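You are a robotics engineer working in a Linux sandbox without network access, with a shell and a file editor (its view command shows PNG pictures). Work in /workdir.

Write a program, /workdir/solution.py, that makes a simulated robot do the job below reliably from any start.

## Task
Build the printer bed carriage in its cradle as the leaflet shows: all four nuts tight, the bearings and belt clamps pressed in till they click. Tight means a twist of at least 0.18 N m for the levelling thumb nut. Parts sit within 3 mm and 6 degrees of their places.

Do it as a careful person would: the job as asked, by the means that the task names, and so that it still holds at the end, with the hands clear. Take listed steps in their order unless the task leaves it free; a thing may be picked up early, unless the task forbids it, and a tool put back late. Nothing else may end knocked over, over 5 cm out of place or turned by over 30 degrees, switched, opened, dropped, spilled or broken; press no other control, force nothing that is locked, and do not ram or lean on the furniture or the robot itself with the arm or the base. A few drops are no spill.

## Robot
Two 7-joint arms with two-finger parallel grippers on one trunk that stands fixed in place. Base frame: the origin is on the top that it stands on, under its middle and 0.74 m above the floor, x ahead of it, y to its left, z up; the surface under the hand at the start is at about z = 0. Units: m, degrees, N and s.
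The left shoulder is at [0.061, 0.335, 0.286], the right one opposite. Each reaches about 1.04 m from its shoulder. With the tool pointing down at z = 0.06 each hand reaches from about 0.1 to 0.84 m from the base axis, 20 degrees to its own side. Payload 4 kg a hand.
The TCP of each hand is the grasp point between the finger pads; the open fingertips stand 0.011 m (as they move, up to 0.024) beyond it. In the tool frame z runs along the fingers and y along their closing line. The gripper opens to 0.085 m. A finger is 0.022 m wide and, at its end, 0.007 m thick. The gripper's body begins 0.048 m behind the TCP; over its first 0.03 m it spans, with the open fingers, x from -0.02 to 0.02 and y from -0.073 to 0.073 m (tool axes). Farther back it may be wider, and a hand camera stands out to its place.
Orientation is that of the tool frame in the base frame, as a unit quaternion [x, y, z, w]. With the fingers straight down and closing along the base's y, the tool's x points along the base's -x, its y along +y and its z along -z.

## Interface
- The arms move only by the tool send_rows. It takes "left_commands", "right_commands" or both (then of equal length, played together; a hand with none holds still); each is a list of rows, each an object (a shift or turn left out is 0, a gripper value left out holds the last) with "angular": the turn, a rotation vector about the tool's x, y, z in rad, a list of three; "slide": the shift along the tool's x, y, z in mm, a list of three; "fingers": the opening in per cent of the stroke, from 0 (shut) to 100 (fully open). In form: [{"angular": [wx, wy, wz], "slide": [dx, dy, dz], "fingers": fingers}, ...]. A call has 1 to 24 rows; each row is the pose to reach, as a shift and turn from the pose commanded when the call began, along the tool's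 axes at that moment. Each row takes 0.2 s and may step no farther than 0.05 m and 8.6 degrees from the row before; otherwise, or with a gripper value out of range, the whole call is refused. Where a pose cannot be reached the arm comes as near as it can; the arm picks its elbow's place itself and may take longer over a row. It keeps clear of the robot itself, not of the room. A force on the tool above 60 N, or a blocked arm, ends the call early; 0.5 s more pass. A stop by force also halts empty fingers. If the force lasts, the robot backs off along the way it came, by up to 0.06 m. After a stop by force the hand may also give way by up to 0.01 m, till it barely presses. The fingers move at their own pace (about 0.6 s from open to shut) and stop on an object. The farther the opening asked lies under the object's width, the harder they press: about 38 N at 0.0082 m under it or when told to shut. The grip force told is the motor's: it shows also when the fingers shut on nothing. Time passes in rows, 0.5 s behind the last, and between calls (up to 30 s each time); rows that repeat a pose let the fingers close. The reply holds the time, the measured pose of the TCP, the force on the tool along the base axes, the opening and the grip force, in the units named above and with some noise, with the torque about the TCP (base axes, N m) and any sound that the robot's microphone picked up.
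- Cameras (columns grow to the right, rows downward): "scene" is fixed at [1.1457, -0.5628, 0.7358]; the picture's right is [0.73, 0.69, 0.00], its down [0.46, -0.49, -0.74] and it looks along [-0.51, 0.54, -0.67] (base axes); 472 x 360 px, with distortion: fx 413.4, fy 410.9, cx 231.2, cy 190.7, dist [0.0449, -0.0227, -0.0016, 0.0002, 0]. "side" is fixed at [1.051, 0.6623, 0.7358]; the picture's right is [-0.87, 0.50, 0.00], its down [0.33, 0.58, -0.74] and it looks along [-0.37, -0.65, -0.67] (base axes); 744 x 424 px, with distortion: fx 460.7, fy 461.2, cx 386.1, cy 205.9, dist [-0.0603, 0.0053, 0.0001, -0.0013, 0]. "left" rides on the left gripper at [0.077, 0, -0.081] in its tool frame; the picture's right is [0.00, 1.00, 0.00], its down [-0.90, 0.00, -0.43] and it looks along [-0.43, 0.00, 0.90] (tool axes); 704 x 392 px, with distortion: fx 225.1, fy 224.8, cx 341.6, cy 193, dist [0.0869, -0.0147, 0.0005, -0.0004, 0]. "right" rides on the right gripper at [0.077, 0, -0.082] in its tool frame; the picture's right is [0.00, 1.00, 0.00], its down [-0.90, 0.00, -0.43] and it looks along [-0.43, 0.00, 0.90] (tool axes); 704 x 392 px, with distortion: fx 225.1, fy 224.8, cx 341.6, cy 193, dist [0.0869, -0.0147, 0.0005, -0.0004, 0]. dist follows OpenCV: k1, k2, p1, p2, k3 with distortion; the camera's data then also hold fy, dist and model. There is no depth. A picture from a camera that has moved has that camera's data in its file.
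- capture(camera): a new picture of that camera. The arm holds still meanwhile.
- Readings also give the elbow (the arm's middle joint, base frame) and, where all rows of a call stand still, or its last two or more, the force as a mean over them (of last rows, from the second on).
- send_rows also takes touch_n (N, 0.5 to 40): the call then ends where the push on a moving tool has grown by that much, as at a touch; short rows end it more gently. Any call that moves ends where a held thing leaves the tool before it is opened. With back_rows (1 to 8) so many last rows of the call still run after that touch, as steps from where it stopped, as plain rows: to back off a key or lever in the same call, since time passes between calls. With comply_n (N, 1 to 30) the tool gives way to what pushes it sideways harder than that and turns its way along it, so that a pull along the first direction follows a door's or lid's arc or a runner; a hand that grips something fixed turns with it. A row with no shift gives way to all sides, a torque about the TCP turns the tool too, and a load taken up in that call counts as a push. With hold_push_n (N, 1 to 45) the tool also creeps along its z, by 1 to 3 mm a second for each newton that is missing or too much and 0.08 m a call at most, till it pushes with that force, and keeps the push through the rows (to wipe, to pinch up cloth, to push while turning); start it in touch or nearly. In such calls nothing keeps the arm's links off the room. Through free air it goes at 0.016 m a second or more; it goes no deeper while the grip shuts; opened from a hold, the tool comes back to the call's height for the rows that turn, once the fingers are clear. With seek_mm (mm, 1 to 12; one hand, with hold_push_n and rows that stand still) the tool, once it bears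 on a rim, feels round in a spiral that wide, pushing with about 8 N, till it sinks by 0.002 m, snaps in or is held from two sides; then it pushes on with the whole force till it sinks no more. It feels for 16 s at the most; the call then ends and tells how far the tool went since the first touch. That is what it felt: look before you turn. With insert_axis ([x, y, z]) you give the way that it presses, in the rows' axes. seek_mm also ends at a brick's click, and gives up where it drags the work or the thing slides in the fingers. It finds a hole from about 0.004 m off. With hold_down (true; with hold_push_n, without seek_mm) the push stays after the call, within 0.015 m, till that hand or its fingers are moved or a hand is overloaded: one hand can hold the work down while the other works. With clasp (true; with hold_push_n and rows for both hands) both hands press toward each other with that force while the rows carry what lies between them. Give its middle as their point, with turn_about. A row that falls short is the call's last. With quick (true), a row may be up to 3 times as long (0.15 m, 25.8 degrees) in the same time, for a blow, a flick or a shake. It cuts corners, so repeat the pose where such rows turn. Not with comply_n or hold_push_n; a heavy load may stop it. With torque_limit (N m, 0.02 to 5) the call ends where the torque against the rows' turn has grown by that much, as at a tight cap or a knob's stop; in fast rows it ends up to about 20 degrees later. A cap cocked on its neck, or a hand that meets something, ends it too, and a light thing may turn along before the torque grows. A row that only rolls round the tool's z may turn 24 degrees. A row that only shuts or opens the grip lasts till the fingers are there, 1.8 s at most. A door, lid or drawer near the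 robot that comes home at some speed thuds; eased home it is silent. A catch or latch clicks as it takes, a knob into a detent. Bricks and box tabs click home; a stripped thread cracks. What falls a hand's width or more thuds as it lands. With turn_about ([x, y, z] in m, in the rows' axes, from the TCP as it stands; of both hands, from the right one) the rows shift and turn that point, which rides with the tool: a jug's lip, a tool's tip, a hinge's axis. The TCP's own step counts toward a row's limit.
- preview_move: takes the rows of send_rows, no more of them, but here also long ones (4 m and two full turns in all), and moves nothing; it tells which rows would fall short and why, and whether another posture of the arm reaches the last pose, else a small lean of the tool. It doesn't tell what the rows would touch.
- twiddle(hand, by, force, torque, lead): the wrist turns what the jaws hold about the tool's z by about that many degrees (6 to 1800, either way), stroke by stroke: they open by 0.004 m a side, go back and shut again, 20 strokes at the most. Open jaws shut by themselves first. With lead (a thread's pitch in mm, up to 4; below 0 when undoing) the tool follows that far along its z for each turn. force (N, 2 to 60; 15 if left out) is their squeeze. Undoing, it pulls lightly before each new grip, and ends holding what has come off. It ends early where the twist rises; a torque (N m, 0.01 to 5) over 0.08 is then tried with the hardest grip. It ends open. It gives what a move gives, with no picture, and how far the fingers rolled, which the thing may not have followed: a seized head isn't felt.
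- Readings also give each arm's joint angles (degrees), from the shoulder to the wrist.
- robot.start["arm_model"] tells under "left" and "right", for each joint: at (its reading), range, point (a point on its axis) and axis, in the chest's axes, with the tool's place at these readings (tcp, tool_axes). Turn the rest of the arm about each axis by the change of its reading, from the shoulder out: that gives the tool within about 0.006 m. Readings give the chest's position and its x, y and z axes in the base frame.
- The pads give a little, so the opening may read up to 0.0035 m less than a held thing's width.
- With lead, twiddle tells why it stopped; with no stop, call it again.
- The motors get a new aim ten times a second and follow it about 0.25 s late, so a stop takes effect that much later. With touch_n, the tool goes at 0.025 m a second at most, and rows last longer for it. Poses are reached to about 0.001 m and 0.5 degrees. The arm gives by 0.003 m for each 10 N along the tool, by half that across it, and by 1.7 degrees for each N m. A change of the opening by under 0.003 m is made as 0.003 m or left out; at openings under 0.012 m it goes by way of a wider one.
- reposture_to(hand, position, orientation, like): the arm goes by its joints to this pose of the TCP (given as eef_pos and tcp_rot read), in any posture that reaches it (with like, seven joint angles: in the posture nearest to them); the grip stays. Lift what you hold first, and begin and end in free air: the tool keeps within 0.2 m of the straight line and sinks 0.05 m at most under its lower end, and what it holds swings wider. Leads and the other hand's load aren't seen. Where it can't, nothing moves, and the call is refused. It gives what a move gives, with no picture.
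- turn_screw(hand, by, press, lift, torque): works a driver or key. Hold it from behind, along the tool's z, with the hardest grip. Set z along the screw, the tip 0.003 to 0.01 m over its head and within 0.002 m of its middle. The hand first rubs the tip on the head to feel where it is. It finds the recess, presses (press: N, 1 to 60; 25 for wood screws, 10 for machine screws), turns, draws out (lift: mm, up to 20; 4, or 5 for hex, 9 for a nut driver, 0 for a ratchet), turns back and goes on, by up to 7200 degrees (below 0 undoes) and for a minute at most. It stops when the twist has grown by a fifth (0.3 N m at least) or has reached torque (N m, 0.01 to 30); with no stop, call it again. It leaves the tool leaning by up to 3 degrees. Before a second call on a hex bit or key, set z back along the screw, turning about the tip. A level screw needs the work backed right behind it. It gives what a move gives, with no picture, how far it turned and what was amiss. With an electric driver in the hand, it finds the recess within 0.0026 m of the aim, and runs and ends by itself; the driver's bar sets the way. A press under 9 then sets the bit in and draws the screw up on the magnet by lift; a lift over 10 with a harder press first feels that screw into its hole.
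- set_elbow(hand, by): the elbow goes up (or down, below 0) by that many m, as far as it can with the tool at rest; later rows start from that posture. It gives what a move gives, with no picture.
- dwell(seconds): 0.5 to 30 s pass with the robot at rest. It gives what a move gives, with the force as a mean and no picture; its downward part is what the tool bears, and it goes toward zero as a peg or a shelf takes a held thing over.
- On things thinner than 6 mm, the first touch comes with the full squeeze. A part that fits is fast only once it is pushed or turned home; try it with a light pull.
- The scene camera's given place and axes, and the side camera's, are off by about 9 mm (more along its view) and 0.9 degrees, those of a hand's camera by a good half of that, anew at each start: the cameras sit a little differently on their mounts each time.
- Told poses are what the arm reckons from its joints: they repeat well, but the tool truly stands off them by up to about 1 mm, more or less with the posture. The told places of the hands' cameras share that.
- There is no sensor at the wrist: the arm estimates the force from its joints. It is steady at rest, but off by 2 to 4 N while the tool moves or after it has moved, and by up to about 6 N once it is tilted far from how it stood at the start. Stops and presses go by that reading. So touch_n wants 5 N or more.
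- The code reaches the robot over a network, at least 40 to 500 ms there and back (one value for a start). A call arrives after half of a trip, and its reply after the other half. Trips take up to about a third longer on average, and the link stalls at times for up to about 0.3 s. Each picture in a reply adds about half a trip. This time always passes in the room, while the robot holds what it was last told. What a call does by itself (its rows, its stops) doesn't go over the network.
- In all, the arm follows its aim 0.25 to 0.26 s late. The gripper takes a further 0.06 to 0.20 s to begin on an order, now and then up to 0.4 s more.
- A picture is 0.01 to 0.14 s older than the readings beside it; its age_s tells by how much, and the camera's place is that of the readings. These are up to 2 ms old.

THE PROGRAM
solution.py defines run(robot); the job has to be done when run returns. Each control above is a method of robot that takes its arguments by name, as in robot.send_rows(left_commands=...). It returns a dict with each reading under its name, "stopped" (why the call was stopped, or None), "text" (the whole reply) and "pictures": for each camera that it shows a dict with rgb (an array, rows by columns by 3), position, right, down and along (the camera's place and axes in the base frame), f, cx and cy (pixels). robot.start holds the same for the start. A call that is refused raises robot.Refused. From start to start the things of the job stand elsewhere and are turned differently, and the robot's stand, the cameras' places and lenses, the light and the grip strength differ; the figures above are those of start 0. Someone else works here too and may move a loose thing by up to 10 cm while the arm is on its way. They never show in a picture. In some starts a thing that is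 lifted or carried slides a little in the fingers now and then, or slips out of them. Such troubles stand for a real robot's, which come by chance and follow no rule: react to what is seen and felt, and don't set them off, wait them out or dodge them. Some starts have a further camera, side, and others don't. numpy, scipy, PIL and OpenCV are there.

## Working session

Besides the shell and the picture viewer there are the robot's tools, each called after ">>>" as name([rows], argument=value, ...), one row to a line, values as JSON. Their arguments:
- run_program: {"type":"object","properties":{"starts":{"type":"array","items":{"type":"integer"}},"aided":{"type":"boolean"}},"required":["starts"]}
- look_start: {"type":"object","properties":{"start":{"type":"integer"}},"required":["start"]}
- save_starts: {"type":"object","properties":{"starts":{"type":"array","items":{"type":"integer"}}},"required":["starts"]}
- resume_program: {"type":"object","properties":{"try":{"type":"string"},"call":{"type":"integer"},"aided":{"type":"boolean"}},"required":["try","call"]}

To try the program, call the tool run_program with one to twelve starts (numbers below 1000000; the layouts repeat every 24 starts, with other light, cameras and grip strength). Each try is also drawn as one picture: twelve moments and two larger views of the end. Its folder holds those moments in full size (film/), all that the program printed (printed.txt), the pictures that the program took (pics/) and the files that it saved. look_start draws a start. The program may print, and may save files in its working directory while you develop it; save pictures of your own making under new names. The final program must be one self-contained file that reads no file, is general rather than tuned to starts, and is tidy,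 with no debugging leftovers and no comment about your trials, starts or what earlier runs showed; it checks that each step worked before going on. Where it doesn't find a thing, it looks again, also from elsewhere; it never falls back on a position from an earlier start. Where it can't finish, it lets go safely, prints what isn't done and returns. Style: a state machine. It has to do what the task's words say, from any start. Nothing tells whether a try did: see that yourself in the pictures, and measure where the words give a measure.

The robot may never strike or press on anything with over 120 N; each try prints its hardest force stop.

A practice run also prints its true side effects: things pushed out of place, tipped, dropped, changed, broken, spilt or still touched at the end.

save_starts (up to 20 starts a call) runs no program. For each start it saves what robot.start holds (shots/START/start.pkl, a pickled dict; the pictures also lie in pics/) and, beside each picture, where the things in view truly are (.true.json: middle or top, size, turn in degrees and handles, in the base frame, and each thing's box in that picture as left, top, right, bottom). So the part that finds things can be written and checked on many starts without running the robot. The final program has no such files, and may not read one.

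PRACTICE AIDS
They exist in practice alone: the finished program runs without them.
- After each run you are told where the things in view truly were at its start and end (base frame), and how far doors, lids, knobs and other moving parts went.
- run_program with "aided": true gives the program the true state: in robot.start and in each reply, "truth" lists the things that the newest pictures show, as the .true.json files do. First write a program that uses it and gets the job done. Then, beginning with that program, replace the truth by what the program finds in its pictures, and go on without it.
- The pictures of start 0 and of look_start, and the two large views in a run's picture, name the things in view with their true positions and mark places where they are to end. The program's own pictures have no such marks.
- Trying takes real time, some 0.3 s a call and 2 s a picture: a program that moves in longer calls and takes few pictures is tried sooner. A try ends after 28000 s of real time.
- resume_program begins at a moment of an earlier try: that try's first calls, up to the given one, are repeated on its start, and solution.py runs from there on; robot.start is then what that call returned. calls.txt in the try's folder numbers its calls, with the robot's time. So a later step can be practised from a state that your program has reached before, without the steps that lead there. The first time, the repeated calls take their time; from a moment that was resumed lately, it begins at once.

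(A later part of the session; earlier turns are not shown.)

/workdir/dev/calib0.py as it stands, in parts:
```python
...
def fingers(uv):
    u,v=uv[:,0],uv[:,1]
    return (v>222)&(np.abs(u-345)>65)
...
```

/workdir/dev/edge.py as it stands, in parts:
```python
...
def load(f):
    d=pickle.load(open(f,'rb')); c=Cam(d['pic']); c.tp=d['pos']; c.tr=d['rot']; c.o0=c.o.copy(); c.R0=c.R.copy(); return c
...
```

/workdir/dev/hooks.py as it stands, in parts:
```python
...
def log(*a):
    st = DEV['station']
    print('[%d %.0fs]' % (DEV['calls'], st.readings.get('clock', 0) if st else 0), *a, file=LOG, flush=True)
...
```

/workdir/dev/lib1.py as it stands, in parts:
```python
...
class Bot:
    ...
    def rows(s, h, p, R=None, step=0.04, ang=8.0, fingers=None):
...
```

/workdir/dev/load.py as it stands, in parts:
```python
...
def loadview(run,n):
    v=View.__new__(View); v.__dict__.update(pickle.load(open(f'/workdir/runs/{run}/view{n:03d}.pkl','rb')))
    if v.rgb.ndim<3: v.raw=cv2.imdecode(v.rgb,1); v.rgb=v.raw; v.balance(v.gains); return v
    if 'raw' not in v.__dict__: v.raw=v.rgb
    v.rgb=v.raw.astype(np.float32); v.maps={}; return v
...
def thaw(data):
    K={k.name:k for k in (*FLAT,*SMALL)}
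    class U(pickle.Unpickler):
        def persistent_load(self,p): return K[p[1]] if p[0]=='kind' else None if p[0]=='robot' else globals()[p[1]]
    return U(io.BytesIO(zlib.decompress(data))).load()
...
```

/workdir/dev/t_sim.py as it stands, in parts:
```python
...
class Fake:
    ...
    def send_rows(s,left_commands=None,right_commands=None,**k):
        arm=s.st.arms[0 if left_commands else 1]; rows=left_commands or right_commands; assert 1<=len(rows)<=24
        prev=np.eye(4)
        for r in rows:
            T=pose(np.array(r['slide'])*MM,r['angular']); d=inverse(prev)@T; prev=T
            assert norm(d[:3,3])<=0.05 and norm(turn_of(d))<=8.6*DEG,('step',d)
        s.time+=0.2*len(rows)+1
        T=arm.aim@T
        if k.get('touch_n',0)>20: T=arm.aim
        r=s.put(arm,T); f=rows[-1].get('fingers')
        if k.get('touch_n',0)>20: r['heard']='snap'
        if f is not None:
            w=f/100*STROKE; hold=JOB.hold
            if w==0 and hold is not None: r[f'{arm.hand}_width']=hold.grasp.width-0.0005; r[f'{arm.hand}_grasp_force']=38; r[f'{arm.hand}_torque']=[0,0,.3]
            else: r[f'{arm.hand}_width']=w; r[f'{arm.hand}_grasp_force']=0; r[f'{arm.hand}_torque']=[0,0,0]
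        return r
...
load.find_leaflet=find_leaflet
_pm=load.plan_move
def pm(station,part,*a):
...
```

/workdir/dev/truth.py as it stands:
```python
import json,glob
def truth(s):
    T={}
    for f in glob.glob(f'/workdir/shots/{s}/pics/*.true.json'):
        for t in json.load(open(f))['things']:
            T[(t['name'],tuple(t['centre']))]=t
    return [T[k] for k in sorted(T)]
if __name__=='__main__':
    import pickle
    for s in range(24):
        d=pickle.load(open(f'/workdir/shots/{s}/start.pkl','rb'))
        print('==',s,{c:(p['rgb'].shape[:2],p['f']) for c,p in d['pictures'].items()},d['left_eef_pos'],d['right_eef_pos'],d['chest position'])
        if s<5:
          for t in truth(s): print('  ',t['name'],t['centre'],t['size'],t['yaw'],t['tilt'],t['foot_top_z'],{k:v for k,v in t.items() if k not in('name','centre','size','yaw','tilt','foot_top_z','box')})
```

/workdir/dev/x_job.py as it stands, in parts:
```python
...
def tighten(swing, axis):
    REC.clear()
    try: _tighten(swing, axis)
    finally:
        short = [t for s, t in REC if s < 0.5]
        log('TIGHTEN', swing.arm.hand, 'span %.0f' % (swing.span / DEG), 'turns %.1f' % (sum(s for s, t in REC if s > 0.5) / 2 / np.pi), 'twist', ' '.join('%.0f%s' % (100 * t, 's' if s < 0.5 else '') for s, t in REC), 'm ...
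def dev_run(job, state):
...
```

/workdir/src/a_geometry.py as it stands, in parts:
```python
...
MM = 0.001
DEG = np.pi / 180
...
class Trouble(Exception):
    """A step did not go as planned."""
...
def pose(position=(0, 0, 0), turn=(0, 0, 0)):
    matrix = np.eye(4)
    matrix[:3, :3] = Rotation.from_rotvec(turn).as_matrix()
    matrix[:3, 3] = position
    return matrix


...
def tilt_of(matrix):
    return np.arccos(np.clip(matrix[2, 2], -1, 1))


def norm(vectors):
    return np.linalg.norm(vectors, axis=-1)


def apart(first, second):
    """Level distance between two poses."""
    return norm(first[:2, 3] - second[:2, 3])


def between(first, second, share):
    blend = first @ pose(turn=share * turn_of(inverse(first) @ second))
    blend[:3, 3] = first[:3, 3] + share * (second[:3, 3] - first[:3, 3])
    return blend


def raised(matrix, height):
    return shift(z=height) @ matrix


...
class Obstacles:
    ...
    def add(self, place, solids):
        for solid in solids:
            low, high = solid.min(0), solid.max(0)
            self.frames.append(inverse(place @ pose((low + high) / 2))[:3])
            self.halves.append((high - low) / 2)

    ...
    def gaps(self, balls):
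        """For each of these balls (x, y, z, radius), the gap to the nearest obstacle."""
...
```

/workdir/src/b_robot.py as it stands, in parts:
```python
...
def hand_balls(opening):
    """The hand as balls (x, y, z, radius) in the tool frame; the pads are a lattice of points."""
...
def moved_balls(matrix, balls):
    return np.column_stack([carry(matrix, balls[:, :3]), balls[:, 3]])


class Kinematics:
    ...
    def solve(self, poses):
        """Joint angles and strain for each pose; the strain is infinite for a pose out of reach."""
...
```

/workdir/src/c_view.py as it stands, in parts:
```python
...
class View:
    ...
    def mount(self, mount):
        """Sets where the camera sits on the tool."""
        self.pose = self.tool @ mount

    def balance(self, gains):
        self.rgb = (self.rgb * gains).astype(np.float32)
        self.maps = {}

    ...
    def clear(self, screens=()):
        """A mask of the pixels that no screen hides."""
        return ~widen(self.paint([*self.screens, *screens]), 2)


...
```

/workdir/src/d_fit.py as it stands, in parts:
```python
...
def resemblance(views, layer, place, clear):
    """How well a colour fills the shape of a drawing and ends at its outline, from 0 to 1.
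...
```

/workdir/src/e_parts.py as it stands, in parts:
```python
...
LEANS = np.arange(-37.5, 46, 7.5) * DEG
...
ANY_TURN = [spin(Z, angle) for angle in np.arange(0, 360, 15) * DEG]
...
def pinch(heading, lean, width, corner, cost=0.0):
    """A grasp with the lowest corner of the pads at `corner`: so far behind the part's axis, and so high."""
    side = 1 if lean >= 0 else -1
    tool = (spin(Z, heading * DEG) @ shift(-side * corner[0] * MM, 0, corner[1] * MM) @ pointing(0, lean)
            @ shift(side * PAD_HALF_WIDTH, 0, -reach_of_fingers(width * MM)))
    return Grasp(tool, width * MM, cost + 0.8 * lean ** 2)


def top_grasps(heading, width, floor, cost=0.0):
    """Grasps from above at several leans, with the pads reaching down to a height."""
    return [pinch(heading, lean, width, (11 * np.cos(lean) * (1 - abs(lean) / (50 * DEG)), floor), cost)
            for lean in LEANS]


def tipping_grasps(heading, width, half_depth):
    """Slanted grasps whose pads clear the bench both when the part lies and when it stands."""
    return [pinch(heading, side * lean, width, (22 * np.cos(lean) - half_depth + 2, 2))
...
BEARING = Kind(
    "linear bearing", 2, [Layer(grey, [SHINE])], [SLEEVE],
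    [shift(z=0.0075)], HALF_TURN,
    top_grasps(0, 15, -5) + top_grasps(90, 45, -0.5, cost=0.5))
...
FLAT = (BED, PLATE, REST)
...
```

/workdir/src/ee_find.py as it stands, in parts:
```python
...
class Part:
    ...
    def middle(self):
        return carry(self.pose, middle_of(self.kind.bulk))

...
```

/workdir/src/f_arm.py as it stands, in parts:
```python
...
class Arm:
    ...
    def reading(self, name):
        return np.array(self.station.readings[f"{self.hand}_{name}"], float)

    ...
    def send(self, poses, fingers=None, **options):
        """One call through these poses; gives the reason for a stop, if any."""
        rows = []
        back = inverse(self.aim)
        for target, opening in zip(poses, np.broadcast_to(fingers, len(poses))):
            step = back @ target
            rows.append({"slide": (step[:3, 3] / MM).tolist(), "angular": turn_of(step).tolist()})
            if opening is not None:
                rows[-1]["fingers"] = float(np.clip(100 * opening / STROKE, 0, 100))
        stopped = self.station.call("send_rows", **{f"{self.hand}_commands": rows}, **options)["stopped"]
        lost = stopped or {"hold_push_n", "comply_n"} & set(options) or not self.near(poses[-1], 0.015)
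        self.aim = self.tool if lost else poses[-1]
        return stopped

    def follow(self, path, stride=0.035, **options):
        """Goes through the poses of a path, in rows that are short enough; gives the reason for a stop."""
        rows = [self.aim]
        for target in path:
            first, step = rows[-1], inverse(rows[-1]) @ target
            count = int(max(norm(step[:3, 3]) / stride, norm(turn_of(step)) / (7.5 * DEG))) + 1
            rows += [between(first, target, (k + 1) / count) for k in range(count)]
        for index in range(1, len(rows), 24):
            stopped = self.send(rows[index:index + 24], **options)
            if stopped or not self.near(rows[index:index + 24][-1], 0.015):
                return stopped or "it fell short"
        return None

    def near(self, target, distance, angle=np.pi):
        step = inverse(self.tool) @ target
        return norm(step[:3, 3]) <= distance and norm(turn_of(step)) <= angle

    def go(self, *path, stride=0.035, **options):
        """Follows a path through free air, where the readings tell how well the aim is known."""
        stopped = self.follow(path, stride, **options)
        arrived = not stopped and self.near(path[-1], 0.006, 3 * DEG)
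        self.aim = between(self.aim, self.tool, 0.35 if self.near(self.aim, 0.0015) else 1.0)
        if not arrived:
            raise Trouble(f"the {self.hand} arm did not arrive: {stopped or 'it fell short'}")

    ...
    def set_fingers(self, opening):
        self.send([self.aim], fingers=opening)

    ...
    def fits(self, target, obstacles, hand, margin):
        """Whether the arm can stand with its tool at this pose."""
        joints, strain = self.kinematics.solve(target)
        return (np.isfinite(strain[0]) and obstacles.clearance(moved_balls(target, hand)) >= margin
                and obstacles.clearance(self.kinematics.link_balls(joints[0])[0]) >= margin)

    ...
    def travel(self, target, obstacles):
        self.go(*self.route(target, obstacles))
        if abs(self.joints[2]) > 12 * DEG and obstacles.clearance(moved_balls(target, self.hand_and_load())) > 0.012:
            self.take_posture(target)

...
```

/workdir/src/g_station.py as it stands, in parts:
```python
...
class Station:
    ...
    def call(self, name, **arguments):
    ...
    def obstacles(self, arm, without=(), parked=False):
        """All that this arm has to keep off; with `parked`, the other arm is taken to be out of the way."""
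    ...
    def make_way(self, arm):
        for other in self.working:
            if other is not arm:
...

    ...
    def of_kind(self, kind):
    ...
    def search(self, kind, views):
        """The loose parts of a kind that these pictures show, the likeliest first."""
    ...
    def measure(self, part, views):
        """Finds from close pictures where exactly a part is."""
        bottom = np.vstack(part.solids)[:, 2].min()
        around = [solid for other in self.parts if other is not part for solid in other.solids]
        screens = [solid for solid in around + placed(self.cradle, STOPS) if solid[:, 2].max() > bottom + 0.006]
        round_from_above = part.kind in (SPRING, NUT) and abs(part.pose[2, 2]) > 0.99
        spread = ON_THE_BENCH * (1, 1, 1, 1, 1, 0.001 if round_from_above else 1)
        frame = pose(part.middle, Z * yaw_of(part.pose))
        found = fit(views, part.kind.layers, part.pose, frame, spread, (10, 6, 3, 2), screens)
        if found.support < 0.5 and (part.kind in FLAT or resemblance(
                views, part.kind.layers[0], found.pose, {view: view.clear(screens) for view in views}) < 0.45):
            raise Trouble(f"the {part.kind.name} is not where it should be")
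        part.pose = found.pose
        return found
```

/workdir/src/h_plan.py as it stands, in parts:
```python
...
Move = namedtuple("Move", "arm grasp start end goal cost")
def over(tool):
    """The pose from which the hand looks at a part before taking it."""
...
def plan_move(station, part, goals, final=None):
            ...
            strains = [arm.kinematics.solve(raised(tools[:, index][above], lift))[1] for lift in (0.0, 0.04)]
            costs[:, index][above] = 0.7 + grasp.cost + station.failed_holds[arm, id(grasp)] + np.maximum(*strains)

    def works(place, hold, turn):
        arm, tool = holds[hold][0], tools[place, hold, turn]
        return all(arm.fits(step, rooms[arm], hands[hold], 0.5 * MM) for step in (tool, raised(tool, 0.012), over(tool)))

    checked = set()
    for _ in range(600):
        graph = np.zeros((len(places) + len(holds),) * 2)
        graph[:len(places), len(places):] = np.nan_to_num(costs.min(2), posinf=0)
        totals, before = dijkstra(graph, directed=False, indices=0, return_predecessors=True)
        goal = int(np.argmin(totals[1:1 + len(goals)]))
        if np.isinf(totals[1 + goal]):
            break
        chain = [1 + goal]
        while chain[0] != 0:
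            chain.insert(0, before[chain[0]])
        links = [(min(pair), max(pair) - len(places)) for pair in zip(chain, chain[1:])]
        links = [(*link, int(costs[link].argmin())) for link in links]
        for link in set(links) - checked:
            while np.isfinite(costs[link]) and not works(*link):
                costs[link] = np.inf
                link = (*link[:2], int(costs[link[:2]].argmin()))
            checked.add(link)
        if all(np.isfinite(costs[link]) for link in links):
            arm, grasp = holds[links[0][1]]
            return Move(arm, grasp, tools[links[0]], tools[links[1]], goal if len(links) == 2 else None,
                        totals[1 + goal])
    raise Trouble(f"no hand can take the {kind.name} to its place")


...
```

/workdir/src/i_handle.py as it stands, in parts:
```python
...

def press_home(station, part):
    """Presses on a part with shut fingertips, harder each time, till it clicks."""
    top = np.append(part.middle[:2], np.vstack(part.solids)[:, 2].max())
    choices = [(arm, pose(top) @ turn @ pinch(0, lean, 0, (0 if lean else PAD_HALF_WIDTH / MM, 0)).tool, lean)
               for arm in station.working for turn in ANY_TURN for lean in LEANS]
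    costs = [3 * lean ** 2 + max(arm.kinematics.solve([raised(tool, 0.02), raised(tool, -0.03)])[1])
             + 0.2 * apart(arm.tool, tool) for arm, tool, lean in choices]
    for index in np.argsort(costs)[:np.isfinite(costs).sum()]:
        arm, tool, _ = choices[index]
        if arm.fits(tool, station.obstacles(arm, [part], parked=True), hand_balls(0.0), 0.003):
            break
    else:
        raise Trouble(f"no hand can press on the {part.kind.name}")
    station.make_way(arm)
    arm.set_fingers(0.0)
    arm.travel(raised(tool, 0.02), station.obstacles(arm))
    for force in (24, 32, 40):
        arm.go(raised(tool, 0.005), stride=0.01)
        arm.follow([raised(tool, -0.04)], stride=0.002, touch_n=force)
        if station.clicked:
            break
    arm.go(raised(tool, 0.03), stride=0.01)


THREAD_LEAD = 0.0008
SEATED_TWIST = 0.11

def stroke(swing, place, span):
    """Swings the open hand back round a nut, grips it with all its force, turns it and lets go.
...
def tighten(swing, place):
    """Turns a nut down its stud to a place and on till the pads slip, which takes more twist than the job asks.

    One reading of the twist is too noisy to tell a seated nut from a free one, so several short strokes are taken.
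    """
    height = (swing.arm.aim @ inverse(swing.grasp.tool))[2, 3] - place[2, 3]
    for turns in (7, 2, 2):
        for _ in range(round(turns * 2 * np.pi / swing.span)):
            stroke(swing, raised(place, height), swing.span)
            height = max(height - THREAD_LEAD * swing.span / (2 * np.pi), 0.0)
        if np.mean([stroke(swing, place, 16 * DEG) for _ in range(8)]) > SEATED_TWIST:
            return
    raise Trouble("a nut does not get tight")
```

```bash
cd /workdir; p(){ n=$(grep -n TIGHTEN runs/023_start$1/log.txt | sed -n "$2p" | cut -d: -f1); head -$n runs/023_start$1/log.txt | grep PLAN | tail -1 | cut -c1-150; sed -n "$((n-${3:-18})),$((n-1))p" runs/023_start$1/log.txt | cut -c1-150; echo; }; p 18 2 30; p 15 4 12; p 13 4 12; p 18 4 9
```

```text
[417 925s] PLAN thumb nut left w31 lean 0 0 from [428.27 306.14  26.12] to [676.78 104.68  67.62] goal 0 cost 1.7 0.1s
[506 1173s] send_rows left 15  [677.5 105.4  63.1] F [-1.2  1.4 -1.8] T [-0.3  -0.19 -0.15] w39.6 g0  
[507 1178s] send_rows left 16  [677.5 105.2  61.8] F [ 0.9  0.6 -0.2] T [-0.24  0.22  0.15] w30.8 g37  
[508 1179s] send_rows left 1  [677.4 105.3  61.5] F [ 1.3  1.  -0.9] T [-0.28  0.19 -0.08] w39.6 g0  
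[509 1183s] send_rows left 15  [677.9 104.8  62.9] F [ 0.   0.2 -1.7] T [-0.17 -0.06 -0.18] w39.6 g0  
[510 1187s] send_rows left 16  [677.3 104.6  61.9] F [ 1.1  0.1 -2. ] T [-0.19  0.14  0.4 ] w30.8 g37  
[511 1189s] send_rows left 1  [677.2 104.6  61.8] F [ 0.8  0.4 -1.5] T [-0.18  0.08  0.02] w39.6 g0  
[512 1192s] send_rows left 15  [677.4 104.2  62.7] F [-0.1  0.7 -2.4] T [-0.2   0.1  -0.15] w39.6 g0  
[513 1194s] send_rows left 3  [677.6 105.6  62.8] F [-1.   0.7  0.6] T [-0.13  0.05 -0.04] w30.4 g37  
[514 1196s] send_rows left 1  [677.5 105.5  61.5] F [ 1.  -0.9 -1.4] T [-0.01  0.19 -0.22] w39.2 g0  
[515 1197s] send_rows left 2  [677.5 104.8  63. ] F [ 0.5 -0.1 -1.3] T [-0.02  0.12 -0.16] w39.2 g0  
[516 1199s] send_rows left 3  [677.7 105.4  62.6] F [1.  2.  1.6] T [-0.13  0.2   0.09] w30.4 g37  
[517 1200s] send_rows left 1  [678.1 104.7  61.5] F [ 0.8  0.4 -0.7] T [-0.11  0.31  0.12] w39.2 g0  
[518 1202s] send_rows left 2  [676.8 105.4  61.6] F [ 0.   0.3 -0.8] T [-0.07 -0.24 -0.18] w39.2 g0  
[519 1203s] send_rows left 3  [677.8 105.5  62.7] F [0.  0.7 0.2] T [-0.2  -0.08 -0.04] w30.4 g37  
[520 1204s] send_rows left 1  [677.7 105.4  61.2] F [ 0.4  0.2 -0.9] T [-0.19  0.02 -0.15] w39.2 g0  
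[521 1206s] send_rows left 2  [677.4 105.   62.9] F [ 0.7  0.9 -1.3] T [-0.16 -0.02 -0.07] w39.2 g0  
[522 1207s] send_rows left 3  [677.8 105.5  62.8] F [-0.4  0.1 -0.1] T [-0.16  0.05  0.17] w30.4 g37  
[523 1209s] send_rows left 1  [676.9 104.9  61.6] F [ 0.6  0.6 -1.4] T [-0.29  0.16  0.03] w39.2 g0  
[524 1210s] send_rows left 2  [677.1 104.9  62.6] F [-0.1  1.7 -0.8] T [-0.41  0.04 -0.18] w39.2 g0  
[525 1212s] send_rows left 3  [677.5 105.5  62.8] F [-2.4  1.7  1.7] T [-0.08 -0.17  0.06] w30.4 g37  
[526 1213s] send_rows left 1  [677.9 104.9  61.3] F [ 0.2  0.4 -1.2] T [-0.12 -0.01 -0.07] w39.2 g0  
[527 1214s] send_rows left 2  [677.8 104.6  62.7] F [ 1.   0.3 -1. ] T [-0.34 -0.05 -0.23] w39.2 g0  
[528 1216s] send_rows left 3  [677.5 105.6  62.6] F [-0.8  0.3  0.1] T [-0.08 -0.04 -0.16] w30.4 g37  
[529 1217s] send_rows left 1  [677.5 104.9  61.5] F [-0.8  0.1 -1.5] T [-0.38 -0.19 -0.29] w39.2 g0  
[530 1218s] send_rows left 2  [677.6 105.   63.5] F [ 0.7  1.3 -0.4] T [-0.48  0.08 -0.03] w39.2 g0  
[531 1220s] send_rows left 3  [677.3 105.6  62.8] F [-0.2  0.3 -0.6] T [-0.23  0.09 -0.09] w30.4 g37  
[532 1221s] send_rows left 1  [677.5 105.2  61.4] F [ 0.6  1.2 -0.1] T [-0.38  0.21 -0.15] w39.2 g0  
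[533 1223s] send_rows left 2  [677.7 105.   63.1] F [ 0.6  1.1 -2. ] T [-0.31 -0.03 -0.23] w39.2 g0  
[534 1224s] send_rows left 3  [677.8 105.5  62.3] F [0.5 2.8 1.6] T [-0.33 -0.12  0.22] w30.4 g37  
[535 1226s] send_rows left 1  [677.2 104.9  61.2] F [ 0.3  0.8 -2. ] T [-0.35  0.02 -0.03] w39.2 g0  

[800 1701s] PLAN thumb nut right w31 lean 0 0 from [489.65 -40.62  26.12] to [626.11 -65.08  67.62] goal 0 cost 1.4 0.1s
[907 1970s] send_rows right 2  [625.  -65.3  62.9] F [-0.5 -1.  -0.4] T [0.32 0.06 0.14] w39.1 g0  
[908 1971s] send_rows right 3  [625.6 -64.9  62.9] F [-1.6 -0.1  2.9] T [-0.07 -0.32  0.24] w30.4 g37  
[909 1972s] send_rows right 1  [625.6 -65.   61.3] F [-1.4  0.8 -0.2] T [-0.03 -0.38  0.11] w39.1 g0  
[910 1973s] send_rows right 2  [625.5 -65.   63.1] F [-1.2  0.3  0.8] T [-0.06 -0.07  0.09] w39.1 g0  
[911 1975s] send_rows right 3  [626.  -65.   62.7] F [-1.2 -0.1  2.2] T [-0.1  -0.28  0.36] w30.4 g37  
[912 1976s] send_rows right 1  [625.8 -65.   61.4] F [-1.6 -0.3  0.2] T [ 0.04 -0.34  0.07] w39.1 g0  
[913 1978s] send_rows right 2  [626.1 -65.   63.2] F [-0.9 -0.1  1.4] T [ 0.   -0.33  0.13] w39.1 g0  
[914 1979s] send_rows right 3  [626.1 -64.9  62.8] F [-0.3  0.1  2.9] T [ 0.03 -0.18  0.28] w30.4 g37  
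[915 1980s] send_rows right 1  [625.9 -65.   61.5] F [-1.  -0.8  0.9] T [ 0.06 -0.11  0.17] w39.1 g0  
[916 1981s] send_rows right 2  [624.9 -65.2  63. ] F [-1.3 -0.5 -0.7] T [0.1  0.   0.01] w39.1 g0  
[917 1983s] send_rows right 3  [626.2 -64.5  62.9] F [-1.8 -1.5  1.7] T [ 0.19 -0.28  0.29] w30.4 g37  
[918 1984s] send_rows right 1  [625.5 -65.4  61.9] F [-1.6 -1.3  0.3] T [ 0.15 -0.13  0.12] w39.1 g0  

[691 1394s] PLAN thumb nut right w31 lean 0 0 from [457.84 -13.7   26.12] to [ 627.02 -164.71   67.62] goal 0 cost 2.2 0.1s
[796 1640s] send_rows right 2  [ 626.  -164.3   63.3] F [-2.3  2.9  1.4] T [-0.4 -0.1 -0.1] w39.6 g0  
[797 1642s] send_rows right 3  [ 626.5 -164.1   63. ] F [-1.3  0.6  2. ] T [-0.16 -0.31  0.11] w30.4 g33  
[798 1643s] send_rows right 1  [ 625.6 -163.6   62. ] F [-1.   1.4 -0.7] T [-0.29  0.08 -0.15] w39.6 g0  
[799 1644s] send_rows right 2  [ 626.1 -164.4   63.4] F [-1.6  0.9 -0.6] T [-0.26 -0.04 -0.15] w39.6 g0  
[800 1645s] send_rows right 3  [ 626.5 -164.    63. ] F [ 0.9 -0.5  1.5] T [-0.14  0.08 -0.02] w30.4 g34  
[801 1646s] send_rows right 1  [ 625.4 -164.    62.1] F [-0.4  0.   0.3] T [0.04 0.12 0.02] w39.6 g0  
[802 1648s] send_rows right 2  [ 625.9 -163.8   63. ] F [-0.1  1.2  0.2] T [-0.23 -0.06 -0.07] w39.6 g0  
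[803 1649s] send_rows right 3  [ 626.4 -163.9   63.3] F [-1.  -1.2  3.6] T [ 0.04 -0.11  0.06] w30.4 g34  
[804 1650s] send_rows right 1  [ 625.3 -163.9   62.2] F [-1.1 -0.5  0.9] T [-0.05  0.05  0.03] w39.6 g0  
[805 1651s] send_rows right 2  [ 626.  -164.1   63.1] F [-0.4  1.2  0.2] T [-0.26  0.03 -0.01] w39.6 g0  
[806 1653s] send_rows right 3  [ 626.5 -164.1   62.9] F [0.5 2.  0.8] T [-0.34 -0.06  0.07] w30.4 g34  
[807 1654s] send_rows right 1  [ 625.5 -164.    62.1] F [-0.9  2.  -0.3] T [-0.47  0.01 -0.09] w39.6 g0  

[743 1673s] PLAN thumb nut right w31 lean 0 0 from [539.97   0.55  26.12] to [675.67 -64.02  67.62] goal 0 cost 1.4 0.1s
[847 1964s] send_rows right 2  [677.1 -64.   62.7] F [ 0.8  0.3 -3.8] T [0.03 0.19 0.11] w39.2 g0  
[848 1966s] send_rows right 3  [677.3 -63.6  62.6] F [ 1.3 -0.7 -0.8] T [0.11 0.21 0.44] w30.4 g37  
[849 1967s] send_rows right 1  [677.2 -64.1  61.2] F [ 1.5  0.3 -2.6] T [-0.09  0.22  0.1 ] w39.2 g0  
[850 1968s] send_rows right 2  [677.4 -64.5  62.2] F [ 0.1  0.1 -0.3] T [ 0.07 -0.06  0.06] w39.2 g0  
[851 1970s] send_rows right 3  [677.5 -63.8  62.8] F [0.9 1.4 1.1] T [-0.2   0.13  0.45] w30.4 g37  
[852 1972s] send_rows right 1  [677.1 -63.9  61.5] F [ 1.2  3.  -0.3] T [-0.33  0.16  0.05] w39.2 g0  
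[853 1973s] send_rows right 2  [677.8 -64.5  62.5] F [ 1.  2. -1.] T [-0.28  0.15  0.17] w39.2 g0  
[854 1975s] send_rows right 3  [677.5 -63.8  62.3] F [ 1.3  0.5 -0.3] T [-0.02  0.25  0.47] w30.4 g37  
[855 1976s] send_rows right 1  [677.3 -64.3  61.3] F [ 1.9  1.5 -2.5] T [-0.13  0.18  0.17] w39.2 g0  
```

```bash
cd /workdir; python3 - <<'E'
import re
def sub(path, old, new):
    s=open(path).read(); assert s.count(old)==1,(path,old,s.count(old)); open(path,'w').write(s.replace(old,new))
sub('src/f_arm.py','''        stopped = self.station.call("send_rows", **{f"{self.hand}_commands": rows}, **options)["stopped"]
        lost = stopped or {"hold_push_n", "comply_n"} & set(options) or not self.near(poses[-1], 0.015)
        self.aim = self.tool if lost else poses[-1]
        return stopped
''','''        stopped = self.station.call("send_rows", **{f"{self.hand}_commands": rows}, **options)["stopped"]
        self.aim = self.tool if stopped or "hold_push_n" in options else poses[-1]
        return stopped
''')
sub('src/f_arm.py','''            if stopped or not self.near(rows[index:index + 24][-1], 0.015):
''','''            if stopped or not self.near(self.aim, 0.015):
''')
sub('src/f_arm.py','''        self.aim = between(self.aim, self.tool, 0.35 if self.near(self.aim, 0.0015) else 1.0)
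''','''        if norm(self.reading("force")) < 9:
            self.aim = between(self.aim, self.tool, 0.35 if self.near(self.aim, 0.0015) else 1.0)
''')
s=open('src/i_handle.py').read()
a=s.index('def press_home'); b=s.index('THREAD_LEAD =')
s=s[:a]+'''def plan_press(station, part):
    """An arm, and the pose at which its shut fingertips just touch the top of a part.

    A flat top takes the lowest edge of leaning fingers. A bearing takes their ends, which then lean across it.
    """
    top = pose(np.append(part.middle[:2], np.vstack(part.solids)[:, 2].max()))
    choices = []
    for arm, turn, lean in product(station.working, ANY_TURN, LEANS):
        on_edge = lean != 0 and part.kind is not BEARING
        tool = top @ turn @ pinch(0, lean, 0, (0, 0) if on_edge else (11, -11 * abs(np.sin(lean)))).tool
        if lean == 0 or on_edge or abs(tool[:3, 1] @ part.pose[:3, 0]) > 0.85:
            choices.append((arm, tool, 3 * lean ** 2 + 0.2 * apart(arm.tool, tool)
                            + max(arm.kinematics.solve([raised(tool, 0.02), raised(tool, -0.03)])[1])))
    for arm, tool, cost in sorted(choices, key=lambda choice: choice[2]):
        if np.isfinite(cost) and arm.fits(tool, station.obstacles(arm, [part], parked=True), hand_balls(0.0), 0.002):
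            return arm, tool
    raise Trouble(f"no hand can press on the {part.kind.name}")


def press_home(station, part):
    """Presses on a part, harder step by step, till it clicks. The arm gives far under such a push."""
    arm, tool = plan_press(station, part)
    station.make_way(arm)
    arm.set_fingers(0.0)
    arm.travel(raised(tool, 0.02), station.obstacles(arm))
    arm.go(raised(tool, 0.008), stride=0.01)
    for depth in np.arange(0.0, 0.045, 0.004):
        stopped = arm.send([between(arm.aim, raised(tool, -depth), share) for share in (0.5, 1)])
        if stopped or station.clicked or norm(arm.reading("force")) > 40 or apart(arm.tool, tool) > 0.007:
            break
    arm.send([between(arm.aim, raised(tool, 0.008), share) for share in np.linspace(0.2, 1, 5)])
    arm.go(raised(tool, 0.03), stride=0.01)


'''+s[b:]
open('src/i_handle.py','w').write(s)
sub('src/i_handle.py','''        if np.mean([stroke(swing, place, 16 * DEG) for _ in range(8)]) > SEATED_TWIST:''','''        if np.mean([stroke(swing, place, span * DEG) for span in range(12, 34, 3)]) > SEATED_TWIST:''')
sub('src/i_handle.py','''    One reading of the twist is too noisy to tell a seated nut from a free one, so several short strokes are taken.
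''','''    One reading of the twist is too noisy to tell a seated nut from a free one, and it varies with how the pads
    lie on the knurl, so the mean of several short strokes of different lengths is taken.
''')
sub('src/i_handle.py','SEATED_TWIST = 0.11','SEATED_TWIST = 0.13')
sub('src/e_parts.py','''    """Grasps from above at several leans, with the pads reaching down to a height."""
    return [pinch(heading, lean, width, (11 * np.cos(lean) * (1 - abs(lean) / (50 * DEG)), floor), cost)
            for lean in LEANS]
''','''    """Grasps from above at several leans, with the pads reaching down to a height.

    Leaning back costs more, since it brings the camera low.
    """
    return [pinch(heading, lean, width, (11 * np.cos(lean) * (1 - abs(lean) / (50 * DEG)), floor),
                  cost + 1.5 * min(lean, 0) ** 2) for lean in LEANS]
''')
sub('src/g_station.py','''        if found.support < 0.5 and (part.kind in FLAT or resemblance(
''','''        if found.support < (0.35 if part.fast else 0.5) and (part.kind in FLAT or resemblance(
''')
sub('src/h_plan.py','''    def works(place, hold, turn):
        arm, tool = holds[hold][0], tools[place, hold, turn]
        return all(arm.fits(step, rooms[arm], hands[hold], 0.5 * MM) for step in (tool, raised(tool, 0.012), over(tool)))
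''','''    def surcharge(place, hold, turn):
        """Infinite where the hand has no room, and a little where it has to be taken from a tight spot."""
        arm, tool, hand = holds[hold][0], tools[place, hold, turn], hands[hold]
        if not all(arm.fits(step, rooms[arm], hand, 0.5 * MM) for step in (tool, raised(tool, 0.012), over(tool))):
            return np.inf
        return float(place == 0 and rooms[arm].gaps(moved_balls(raised(tool, 0.002), hand)).min() < 0.0025)
''')
sub('src/h_plan.py','''        for link in set(links) - checked:
            while np.isfinite(costs[link]) and not works(*link):
                costs[link] = np.inf
                link = (*link[:2], int(costs[link[:2]].argmin()))
            checked.add(link)
        if all(np.isfinite(costs[link]) for link in links):
            arm, grasp = holds[links[0][1]]
            return Move(arm, grasp, tools[links[0]], tools[links[1]], goal if len(links) == 2 else None,
                        totals[1 + goal])
''','''        if checked.issuperset(links):
            arm, grasp = holds[links[0][1]]
            return Move(arm, grasp, tools[links[0]], tools[links[1]], goal if len(links) == 2 else None,
                        totals[1 + goal])
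        for link in links:
            while link not in checked and np.isfinite(costs[link]):
                costs[link] += surcharge(*link)
                checked.add(link)
                link = (*link[:2], int(costs[link[:2]].argmin()))
''')
sub('src/h_plan.py','for _ in range(600):','for _ in range(900):')
sub('dev/hooks.py',"if s < 0.5]\n","if s < 0.7]\n")
s=open('dev/hooks.py').read().replace("s > 0.5) / 2","s > 0.7) / 2").replace("'s' if s < 0.5","'s' if s < 0.7"); open('dev/hooks.py','w').write(s)
sub('dev/t_sim.py',"""        if k.get('touch_n',0)>20: T=arm.aim
""","""        press=JOB.unfastened is not None and JOB.hold is None and arm.opening<0.001 and T[2,3]<arm.aim[2,3] and (moved_balls(T,hand_balls(0.0))[:48,2]).min()<0.054
""")
sub('dev/t_sim.py',"if k.get('touch_n',0)>20: r['heard']='snap'","if press: r['heard']='snap'")
sub('dev/t_sim.py',"_pm=load.plan_move","""_pp=load.plan_press
def pp(station,part):
    arm,T=_pp(station,part); OUT.append('press %s lean %.0f'%(arm.hand[0],np.degrees(np.arccos(-T[2,2])))); return arm,T
load.plan_press=pp
_pm=load.plan_move""")
E
python3 -c "
import numpy as np
print((np.arange(-37.5, 46, 7.5)*np.pi/180)[5])"; cd dev; (python3 t_sim.py -v $(seq 0 11) > /tmp/s1.txt &  python3 t_sim.py -v $(seq 12 23) > /tmp/s2.txt; wait); cat /tmp/s1.txt /tmp/s2.txt | grep -v '^   ' ; cat /tmp/s1.txt /tmp/s2.txt | grep -o 'press . lean [0-9]*' | awk '{print $4}' | sort -n | uniq -c
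```

```text
0.0
0 moves 19 t 2329 cpu 16 Trouble: the linear bearing does not click in. Trouble: the linear bearing does not click in. Trouble: the linear bearing does not click in. Trouble: the linear bearing does not click in. Trouble: the linear bearing does not click in. Trouble: the linear bearing does not click in. Trouble: the linear bearing does not click in. Trouble: the linear bearing does not click in. Trouble: the linear bearing does not click in. Not done: linear bearing, 0 of 2 fitted. Not done: belt clamp, 0 of 2 fitted.
1 moves 21 t 2481 cpu 16 Trouble: the linear bearing does not click in. Trouble: the linear bearing does not click in. Trouble: the linear bearing does not click in. Trouble: the linear bearing does not click in. Trouble: the linear bearing does not click in. Trouble: the linear bearing does not click in. Trouble: the linear bearing does not click in. Trouble: the linear bearing does not click in. Trouble: the linear bearing does not click in. Not done: linear bearing, 0 of 2 fitted. Not done: belt clamp, 0 of 2 fitted.
2 moves 19 t 2262 cpu 15 Trouble: the linear bearing does not click in. Trouble: the linear bearing does not click in. Trouble: the linear bearing does not click in. Trouble: the linear bearing does not click in. Trouble: the linear bearing does not click in. Trouble: the linear bearing does not click in. Trouble: the linear bearing does not click in. Trouble: the linear bearing does not click in. Trouble: the linear bearing does not click in. Not done: linear bearing, 0 of 2 fitted. Not done: belt clamp, 0 of 2 fitted.
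3 moves 20 t 2327 cpu 17 Trouble: the linear bearing does not click in. Trouble: the linear bearing does not click in. Trouble: the linear bearing does not click in. Trouble: the linear bearing does not click in. Trouble: the linear bearing does not click in. Trouble: the linear bearing does not click in. Trouble: the linear bearing does not click in. Trouble: the linear bearing does not click in. Trouble: the linear bearing does not click in. Not done: linear bearing, 0 of 2 fitted. Not done: belt clamp, 0 of 2 fitted.
4 moves 17 t 2245 cpu 15 Trouble: the linear bearing does not click in. Trouble: the linear bearing does not click in. Trouble: the linear bearing does not click in. Trouble: no hand can take the linear bearing to its place. Trouble: the linear bearing does not click in. Trouble: no hand can take the linear bearing to its place. Trouble: the linear bearing does not click in. Trouble: no hand can take the linear bearing to its place. Trouble: the linear bearing does not click in. Not done: linear bearing, 0 of 2 fitted. 
5 moves 21 t 2434 cpu 17 Trouble: the linear bearing does not click in. Trouble: the linear bearing does not click in. Trouble: the linear bearing does not click in. Trouble: the linear bearing does not click in. Trouble: the linear bearing does not click in. Trouble: the linear bearing does not click in. Trouble: the linear bearing does not click in. Trouble: the linear bearing does not click in. Trouble: the linear bearing does not click in. Not done: linear bearing, 0 of 2 fitted. Not done: belt clamp, 0 of 2 fitted.
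6 moves 21 t 2441 cpu 16 Trouble: the linear bearing does not click in. Trouble: the linear bearing does not click in. Trouble: the linear bearing does not click in. Trouble: the linear bearing does not click in. Trouble: the linear bearing does not click in. Trouble: the linear bearing does not click in. Trouble: the linear bearing does not click in. Trouble: the linear bearing does not click in. Trouble: the linear bearing does not click in. Not done: linear bearing, 0 of 2 fitted. Not done: belt clamp, 0 of 2 fitted.
7 moves 23 t 2288 cpu 12 Trouble: the linear bearing does not click in. Trouble: the linear bearing does not click in. Trouble: the linear bearing does not click in. Trouble: the linear bearing does not click in. Trouble: the linear bearing does not click in. Trouble: the linear bearing does not click in. Trouble: the linear bearing does not click in. Trouble: the linear bearing does not click in. Trouble: the linear bearing does not click in. Not done: linear bearing, 0 of 2 fitted. Not done: belt clamp, 0 of 2 fitted.
8 moves 19 t 2340 cpu 16 Trouble: the linear bearing does not click in. Trouble: the linear bearing does not click in. Trouble: the linear bearing does not click in. Trouble: the linear bearing does not click in. Trouble: the linear bearing does not click in. Trouble: the linear bearing does not click in. Trouble: the linear bearing does not click in. Trouble: the linear bearing does not click in. Trouble: the linear bearing does not click in. Not done: linear bearing, 0 of 2 fitted. Not done: belt clamp, 0 of 2 fitted.
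9 moves 20 t 2417 cpu 14 Trouble: the linear bearing does not click in. Trouble: the linear bearing does not click in. Trouble: the linear bearing does not click in. Trouble: the linear bearing does not click in. Trouble: the linear bearing does not click in. Trouble: the linear bearing does not click in. Trouble: the linear bearing does not click in. Trouble: the linear bearing does not click in. Trouble: the linear bearing does not click in. Not done: linear bearing, 0 of 2 fitted. Not done: belt clamp, 0 of 2 fitted.
10 moves 21 t 2499 cpu 16 Trouble: the linear bearing does not click in. Trouble: the linear bearing does not click in. Trouble: the linear bearing does not click in. Trouble: the linear bearing does not click in. Trouble: the linear bearing does not click in. Trouble: the linear bearing does not click in. Trouble: the linear bearing does not click in. Trouble: the linear bearing does not click in. Trouble: the linear bearing does not click in. Not done: linear bearing, 0 of 2 fitted. Not done: belt clamp, 0 of 2 fitted.
11 moves 20 t 2347 cpu 15 Trouble: the linear bearing does not click in. Trouble: the linear bearing does not click in. Trouble: the linear bearing does not click in. Trouble: the linear bearing does not click in. Trouble: the linear bearing does not click in. Trouble: the linear bearing does not click in. Trouble: the linear bearing does not click in. Trouble: the linear bearing does not click in. Trouble: the linear bearing does not click in. Not done: linear bearing, 0 of 2 fitted. Not done: belt clamp, 0 of 2 fitted.
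12 moves 20 t 2347 cpu 16 Trouble: the linear bearing does not click in. Trouble: the linear bearing does not click in. Trouble: the linear bearing does not click in. Trouble: the linear bearing does not click in. Trouble: the linear bearing does not click in. Trouble: the linear bearing does not click in. Trouble: the linear bearing does not click in. Trouble: the linear bearing does not click in. Trouble: the linear bearing does not click in. Not done: linear bearing, 0 of 2 fitted. Not done: belt clamp, 0 of 2 fitted.
13 moves 20 t 2347 cpu 15 Trouble: the linear bearing does not click in. Trouble: the linear bearing does not click in. Trouble: the linear bearing does not click in. Trouble: the linear bearing does not click in. Trouble: the linear bearing does not click in. Trouble: the linear bearing does not click in. Trouble: the linear bearing does not click in. Trouble: the linear bearing does not click in. Trouble: the linear bearing does not click in. Not done: linear bearing, 0 of 2 fitted. Not done: belt clamp, 0 of 2 fitted.
14 moves 20 t 2304 cpu 15 Trouble: the linear bearing does not click in. Trouble: the linear bearing does not click in. Trouble: the linear bearing does not click in. Trouble: the linear bearing does not click in. Trouble: the linear bearing does not click in. Trouble: the linear bearing does not click in. Trouble: the linear bearing does not click in. Trouble: the linear bearing does not click in. Trouble: the linear bearing does not click in. Not done: linear bearing, 0 of 2 fitted. Not done: belt clamp, 0 of 2 fitted.
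15 moves 21 t 2438 cpu 18 Trouble: the linear bearing does not click in. Trouble: the linear bearing does not click in. Trouble: the linear bearing does not click in. Trouble: the linear bearing does not click in. Trouble: the linear bearing does not click in. Trouble: the linear bearing does not click in. Trouble: the linear bearing does not click in. Trouble: the linear bearing does not click in. Trouble: the linear bearing does not click in. Not done: linear bearing, 0 of 2 fitted. Not done: belt clamp, 0 of 2 fitted.
16 moves 20 t 2280 cpu 16 Trouble: the linear bearing does not click in. Trouble: the linear bearing does not click in. Trouble: the linear bearing does not click in. Trouble: the linear bearing does not click in. Trouble: the linear bearing does not click in. Trouble: the linear bearing does not click in. Trouble: the linear bearing does not click in. Trouble: the linear bearing does not click in. Trouble: the linear bearing does not click in. Not done: linear bearing, 0 of 2 fitted. Not done: belt clamp, 0 of 2 fitted.
17 moves 20 t 2332 cpu 16 Trouble: the linear bearing does not click in. Trouble: the linear bearing does not click in. Trouble: the linear bearing does not click in. Trouble: the linear bearing does not click in. Trouble: the linear bearing does not click in. Trouble: the linear bearing does not click in. Trouble: the linear bearing does not click in. Trouble: the linear bearing does not click in. Trouble: the linear bearing does not click in. Not done: linear bearing, 0 of 2 fitted. Not done: belt clamp, 0 of 2 fitted.
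18 moves 17 t 2289 cpu 15 Trouble: the linear bearing does not click in. Trouble: the linear bearing does not click in. Trouble: the linear bearing does not click in. Trouble: no hand can take the linear bearing to its place. Trouble: the linear bearing does not click in. Trouble: no hand can take the linear bearing to its place. Trouble: the linear bearing does not click in. Trouble: no hand can take the linear bearing to its place. Trouble: the linear bearing does not click in. Not done: linear bearing, 0 of 2 fitted. 
19 moves 21 t 2378 cpu 15 Trouble: the linear bearing does not click in. Trouble: the linear bearing does not click in. Trouble: the linear bearing does not click in. Trouble: the linear bearing does not click in. Trouble: the linear bearing does not click in. Trouble: the linear bearing does not click in. Trouble: the linear bearing does not click in. Trouble: the linear bearing does not click in. Trouble: the linear bearing does not click in. Not done: linear bearing, 0 of 2 fitted. Not done: belt clamp, 0 of 2 fitted.
20 moves 20 t 2297 cpu 15 Trouble: the linear bearing does not click in. Trouble: the linear bearing does not click in. Trouble: the linear bearing does not click in. Trouble: the linear bearing does not click in. Trouble: the linear bearing does not click in. Trouble: the linear bearing does not click in. Trouble: the linear bearing does not click in. Trouble: the linear bearing does not click in. Trouble: the linear bearing does not click in. Not done: linear bearing, 0 of 2 fitted. Not done: belt clamp, 0 of 2 fitted.
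21 moves 21 t 2456 cpu 16 Trouble: the linear bearing does not click in. Trouble: the linear bearing does not click in. Trouble: the linear bearing does not click in. Trouble: the linear bearing does not click in. Trouble: the linear bearing does not click in. Trouble: the linear bearing does not click in. Trouble: the linear bearing does not click in. Trouble: the linear bearing does not click in. Trouble: the linear bearing does not click in. Not done: linear bearing, 0 of 2 fitted. Not done: belt clamp, 0 of 2 fitted.
22 moves 19 t 2347 cpu 15 Trouble: the linear bearing does not click in. Trouble: the linear bearing does not click in. Trouble: the linear bearing does not click in. Trouble: the linear bearing does not click in. Trouble: the linear bearing does not click in. Trouble: the linear bearing does not click in. Trouble: the linear bearing does not click in. Trouble: the linear bearing does not click in. Trouble: the linear bearing does not click in. Not done: linear bearing, 0 of 2 fitted. Not done: belt clamp, 0 of 2 fitted.
23 moves 19 t 2226 cpu 14 Trouble: the linear bearing does not click in. Trouble: the linear bearing does not click in. Trouble: the linear bearing does not click in. Trouble: the linear bearing does not click in. Trouble: the linear bearing does not click in. Trouble: the linear bearing does not click in. Trouble: the linear bearing does not click in. Trouble: the linear bearing does not click in. Trouble: the linear bearing does not click in. Not done: linear bearing, 0 of 2 fitted. Not done: belt clamp, 0 of 2 fitted.Traceback (most recent call last):
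  File "<stdin>", line 106, in <module>
  File "<stdin>", line 3, in sub
AssertionError: ('dev/hooks.py', 'if s < 0.5]\n', 0)
```

```bash
cd /workdir; cat > dev/sub.py <<'E'
def sub(path, old, new):
    path=path if path.startswith('/') else '/workdir/'+path
    s=open(path).read(); assert s.count(old)==1,(path,old,s.count(old)); open(path,'w').write(s.replace(old,new))
E
cat > dev/all.sh <<'E'
#!/bin/bash
cd /workdir/dev; (python3 t_sim.py -v $1 $(seq 0 11) > /tmp/s1.txt 2>&1 &  python3 t_sim.py -v $1 $(seq 12 23) > /tmp/s2.txt 2>&1; wait)
cat /tmp/s1.txt /tmp/s2.txt | grep -v '^   ' | sed 's/The bed carriage is built. /OK/' | cut -c1-170 | awk '/OK$/ && NF==8 {printf "%s:%s/%s ", $1,$3,$7; next} {print "\n" $0}'; echo
E
chmod +x dev/all.sh; cd dev; python3 - <<'E'
from sub import sub
s=open('hooks.py').read().replace("s > 0.5) / 2","s > 0.7) / 2").replace("if s < 0.5","if s < 0.7"); open('hooks.py','w').write(s)
sub('dev/t_sim.py',"""        if k.get('touch_n',0)>20: T=arm.aim
""","""        press=JOB.unfastened is not None and JOB.hold is None and arm.opening<0.001 and T[2,3]<arm.aim[2,3] and (moved_balls(T,hand_balls(0.0))[:24,2]).min()<0.052
""")
sub('dev/t_sim.py',"if k.get('touch_n',0)>20: r['heard']='snap'","if press: r['heard']='snap'")
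sub('dev/t_sim.py',"_pm=load.plan_move","""_pp=load.plan_press
def pp(station,part):
    arm,T=_pp(station,part); OUT.append('press %s lean %.0f'%(arm.hand[0],np.degrees(np.arccos(-T[2,2])))); return arm,T
load.plan_press=pp
_pm=load.plan_move""")
E
./all.sh; cat /tmp/s1.txt /tmp/s2.txt | grep -o 'press . lean [0-9]*' | awk '{print $4}' | sort -n | uniq -c
```

```text
0:21/11 1:22/10 2:21/10 3:23/11 4:22/10 5:22/11 6:22/11 7:26/9 8:21/11 9:23/11 10:22/11 11:22/12 12:23/12 13:22/10 14:22/10 15:23/11 16:23/11 17:21/11 18:21/10 19:22/9 20:22/11 21:23/11 22:21/11 23:22/12 
     39 0
      1 7
     36 8
     18 15
      2 23
```

```bash
cd /workdir/dev; cat >> load.py <<'E'
import re,os
def stock_views(run):
    """for each STOCK in a run's log: (views, station as it was before that stock-taking, call)"""
    L=open(f'/workdir/runs/{run}/log.txt').read().split('\n'); cur=[]; first=True
    for i,l in enumerate(L):
        if ' STATE ' in l: cur=[]
        m=re.search(r'\] view (\d+) ',l)
        if m: cur.append(int(m.group(1)))
        if ' STOCK ' in l:
            vs=[loadview(run,n) for n in cur]
            if first and int(l[1:].split()[0])<150 and os.path.exists(f'/workdir/runs/{run}/state_c%04d.pkl'%int(l[1:].split()[0])):
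                st=thaw(pickle.load(open(f'/workdir/runs/{run}/state_c%04d.pkl'%int(l[1:].split()[0]),'rb'))[1]).station
                keep=[]
                for a in st.arms:
                    mine=[v for v in vs if v.hand==a.hand][-(9 if len(st.working)==1 else 7):]
                    for v in mine: v.mount(a.mount); v.rgb=v.raw; v.balance(a.gains)
                    keep+=mine[5:]+mine[1:5:2]
                vs=keep
            else: st=thaw(vs[-1].state)
            first=False
            yield vs,st,int(l[1:].split()[0])
E
cat > t_flat.py <<'E'
from load import *
import load
_fit=load.fit; S=[]
def f(*a,**k):
    r=_fit(*a,**k); S.append(r); return r
load.fit=f
for run in sys.argv[1:]:
    for vs,st,c in stock_views(run):
        st.parts=[p for p in st.parts if p.fitted]; out=[]
        for kind in FLAT:
            if st.of_kind(kind): continue
            S.clear(); t=time.time(); r=st.search(kind,vs); st.parts+=r
            out.append('%s %s %s'%(kind.name.split()[-1],' '.join('%.2f'%s.support for s in S),'z%.1f t%.1f'%(r[0].pose[2,3]*1e3,tilt_of(r[0].pose)/DEG) if r else None))
        print(run,c,' | '.join(out),'%.1fs'%(time.time()-t))
        if '-a' not in os.environ.get('O',''): break
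E
python3 t_flat.py $(cd ../runs; ls -d 020_* 023_*)
```

```text
020_start1 57 bed 0.86 z-0.0 t0.0 | plate 0.89 z-0.0 t0.0 | rest 0.91 z0.0 t0.0 0.3s
020_start2 56 bed 0.84 z-0.0 t0.0 | plate 0.85 z0.0 t0.0 | rest 0.85 z0.0 t0.0 0.3s
020_start3 56 bed 0.81 z0.0 t0.0 | plate 0.82 z0.0 t0.0 | rest 0.97 z-0.0 t0.0 0.3s
020_start4 56 bed 0.66 z0.0 t0.0 | plate 0.83 z0.0 t0.0 | rest 0.97 z-0.0 t0.0 0.3s
020_start5 55 bed 0.91 z-0.0 t0.0 | plate 0.85 z0.0 t0.0 | rest 1.00 z0.0 t0.0 0.3s
020_start6 55 bed 0.78 z-0.0 t0.0 | plate 0.80 z0.0 t0.0 | rest 1.00 z0.0 t0.0 0.3s
020_start7 36 bed 0.87 z-0.0 t0.0 | plate 0.85 z0.0 t0.0 | rest 0.97 z-0.0 t0.0 0.3s
020_start8 56 bed 0.85 z-0.0 t0.0 | plate 0.68 z-0.0 t0.0 | rest 0.95 z-0.0 t0.0 0.3s
023_start10 58 bed 0.84 z-0.0 t0.0 | plate 0.74 z-0.0 t0.0 | rest 0.96 z0.0 t0.0 0.3s
023_start11 54 bed 0.77 z-0.0 t0.0 | plate 0.75 z0.0 t0.0 | rest 0.90 z-0.0 t0.0 0.3s
023_start12 54 bed 0.89 z-0.0 t0.0 | plate 0.77 z0.0 t0.0 | rest 1.00 z0.0 t0.0 0.3s
023_start13 58 bed 0.67 z-0.0 t0.0 | plate 0.82 z-0.0 t0.0 | rest 0.89 z-0.0 t0.0 0.3s
023_start14 93 bed 0.87 z-0.0 t0.0 | plate 0.79 z-0.0 t0.0 | rest 0.99 z-0.0 t0.0 0.3s
023_start15 92 bed 0.84 z-0.0 t0.0 | plate 0.81 z-0.0 t0.0 | rest 0.99 z-0.0 t0.0 0.3s
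023_start16 58 bed 0.81 z-0.0 t0.0 | plate 0.82 z-0.0 t0.0 | rest 0.88 z0.0 t0.0 0.3s
023_start17 59 bed 0.61 z-0.0 t0.0 | plate 0.85 z0.0 t0.0 | rest 0.99 z-0.0 t0.0 0.3s
023_start18 91 bed 0.78 z-0.0 t0.0 | plate 0.79 z0.0 t0.0 | rest 0.83 z-0.0 t0.0 0.3s
023_start9 57 bed 0.59 z-0.0 t0.0 | plate 0.78 z0.0 t0.0 | rest 0.89 z-0.0 t0.0 0.3s
```

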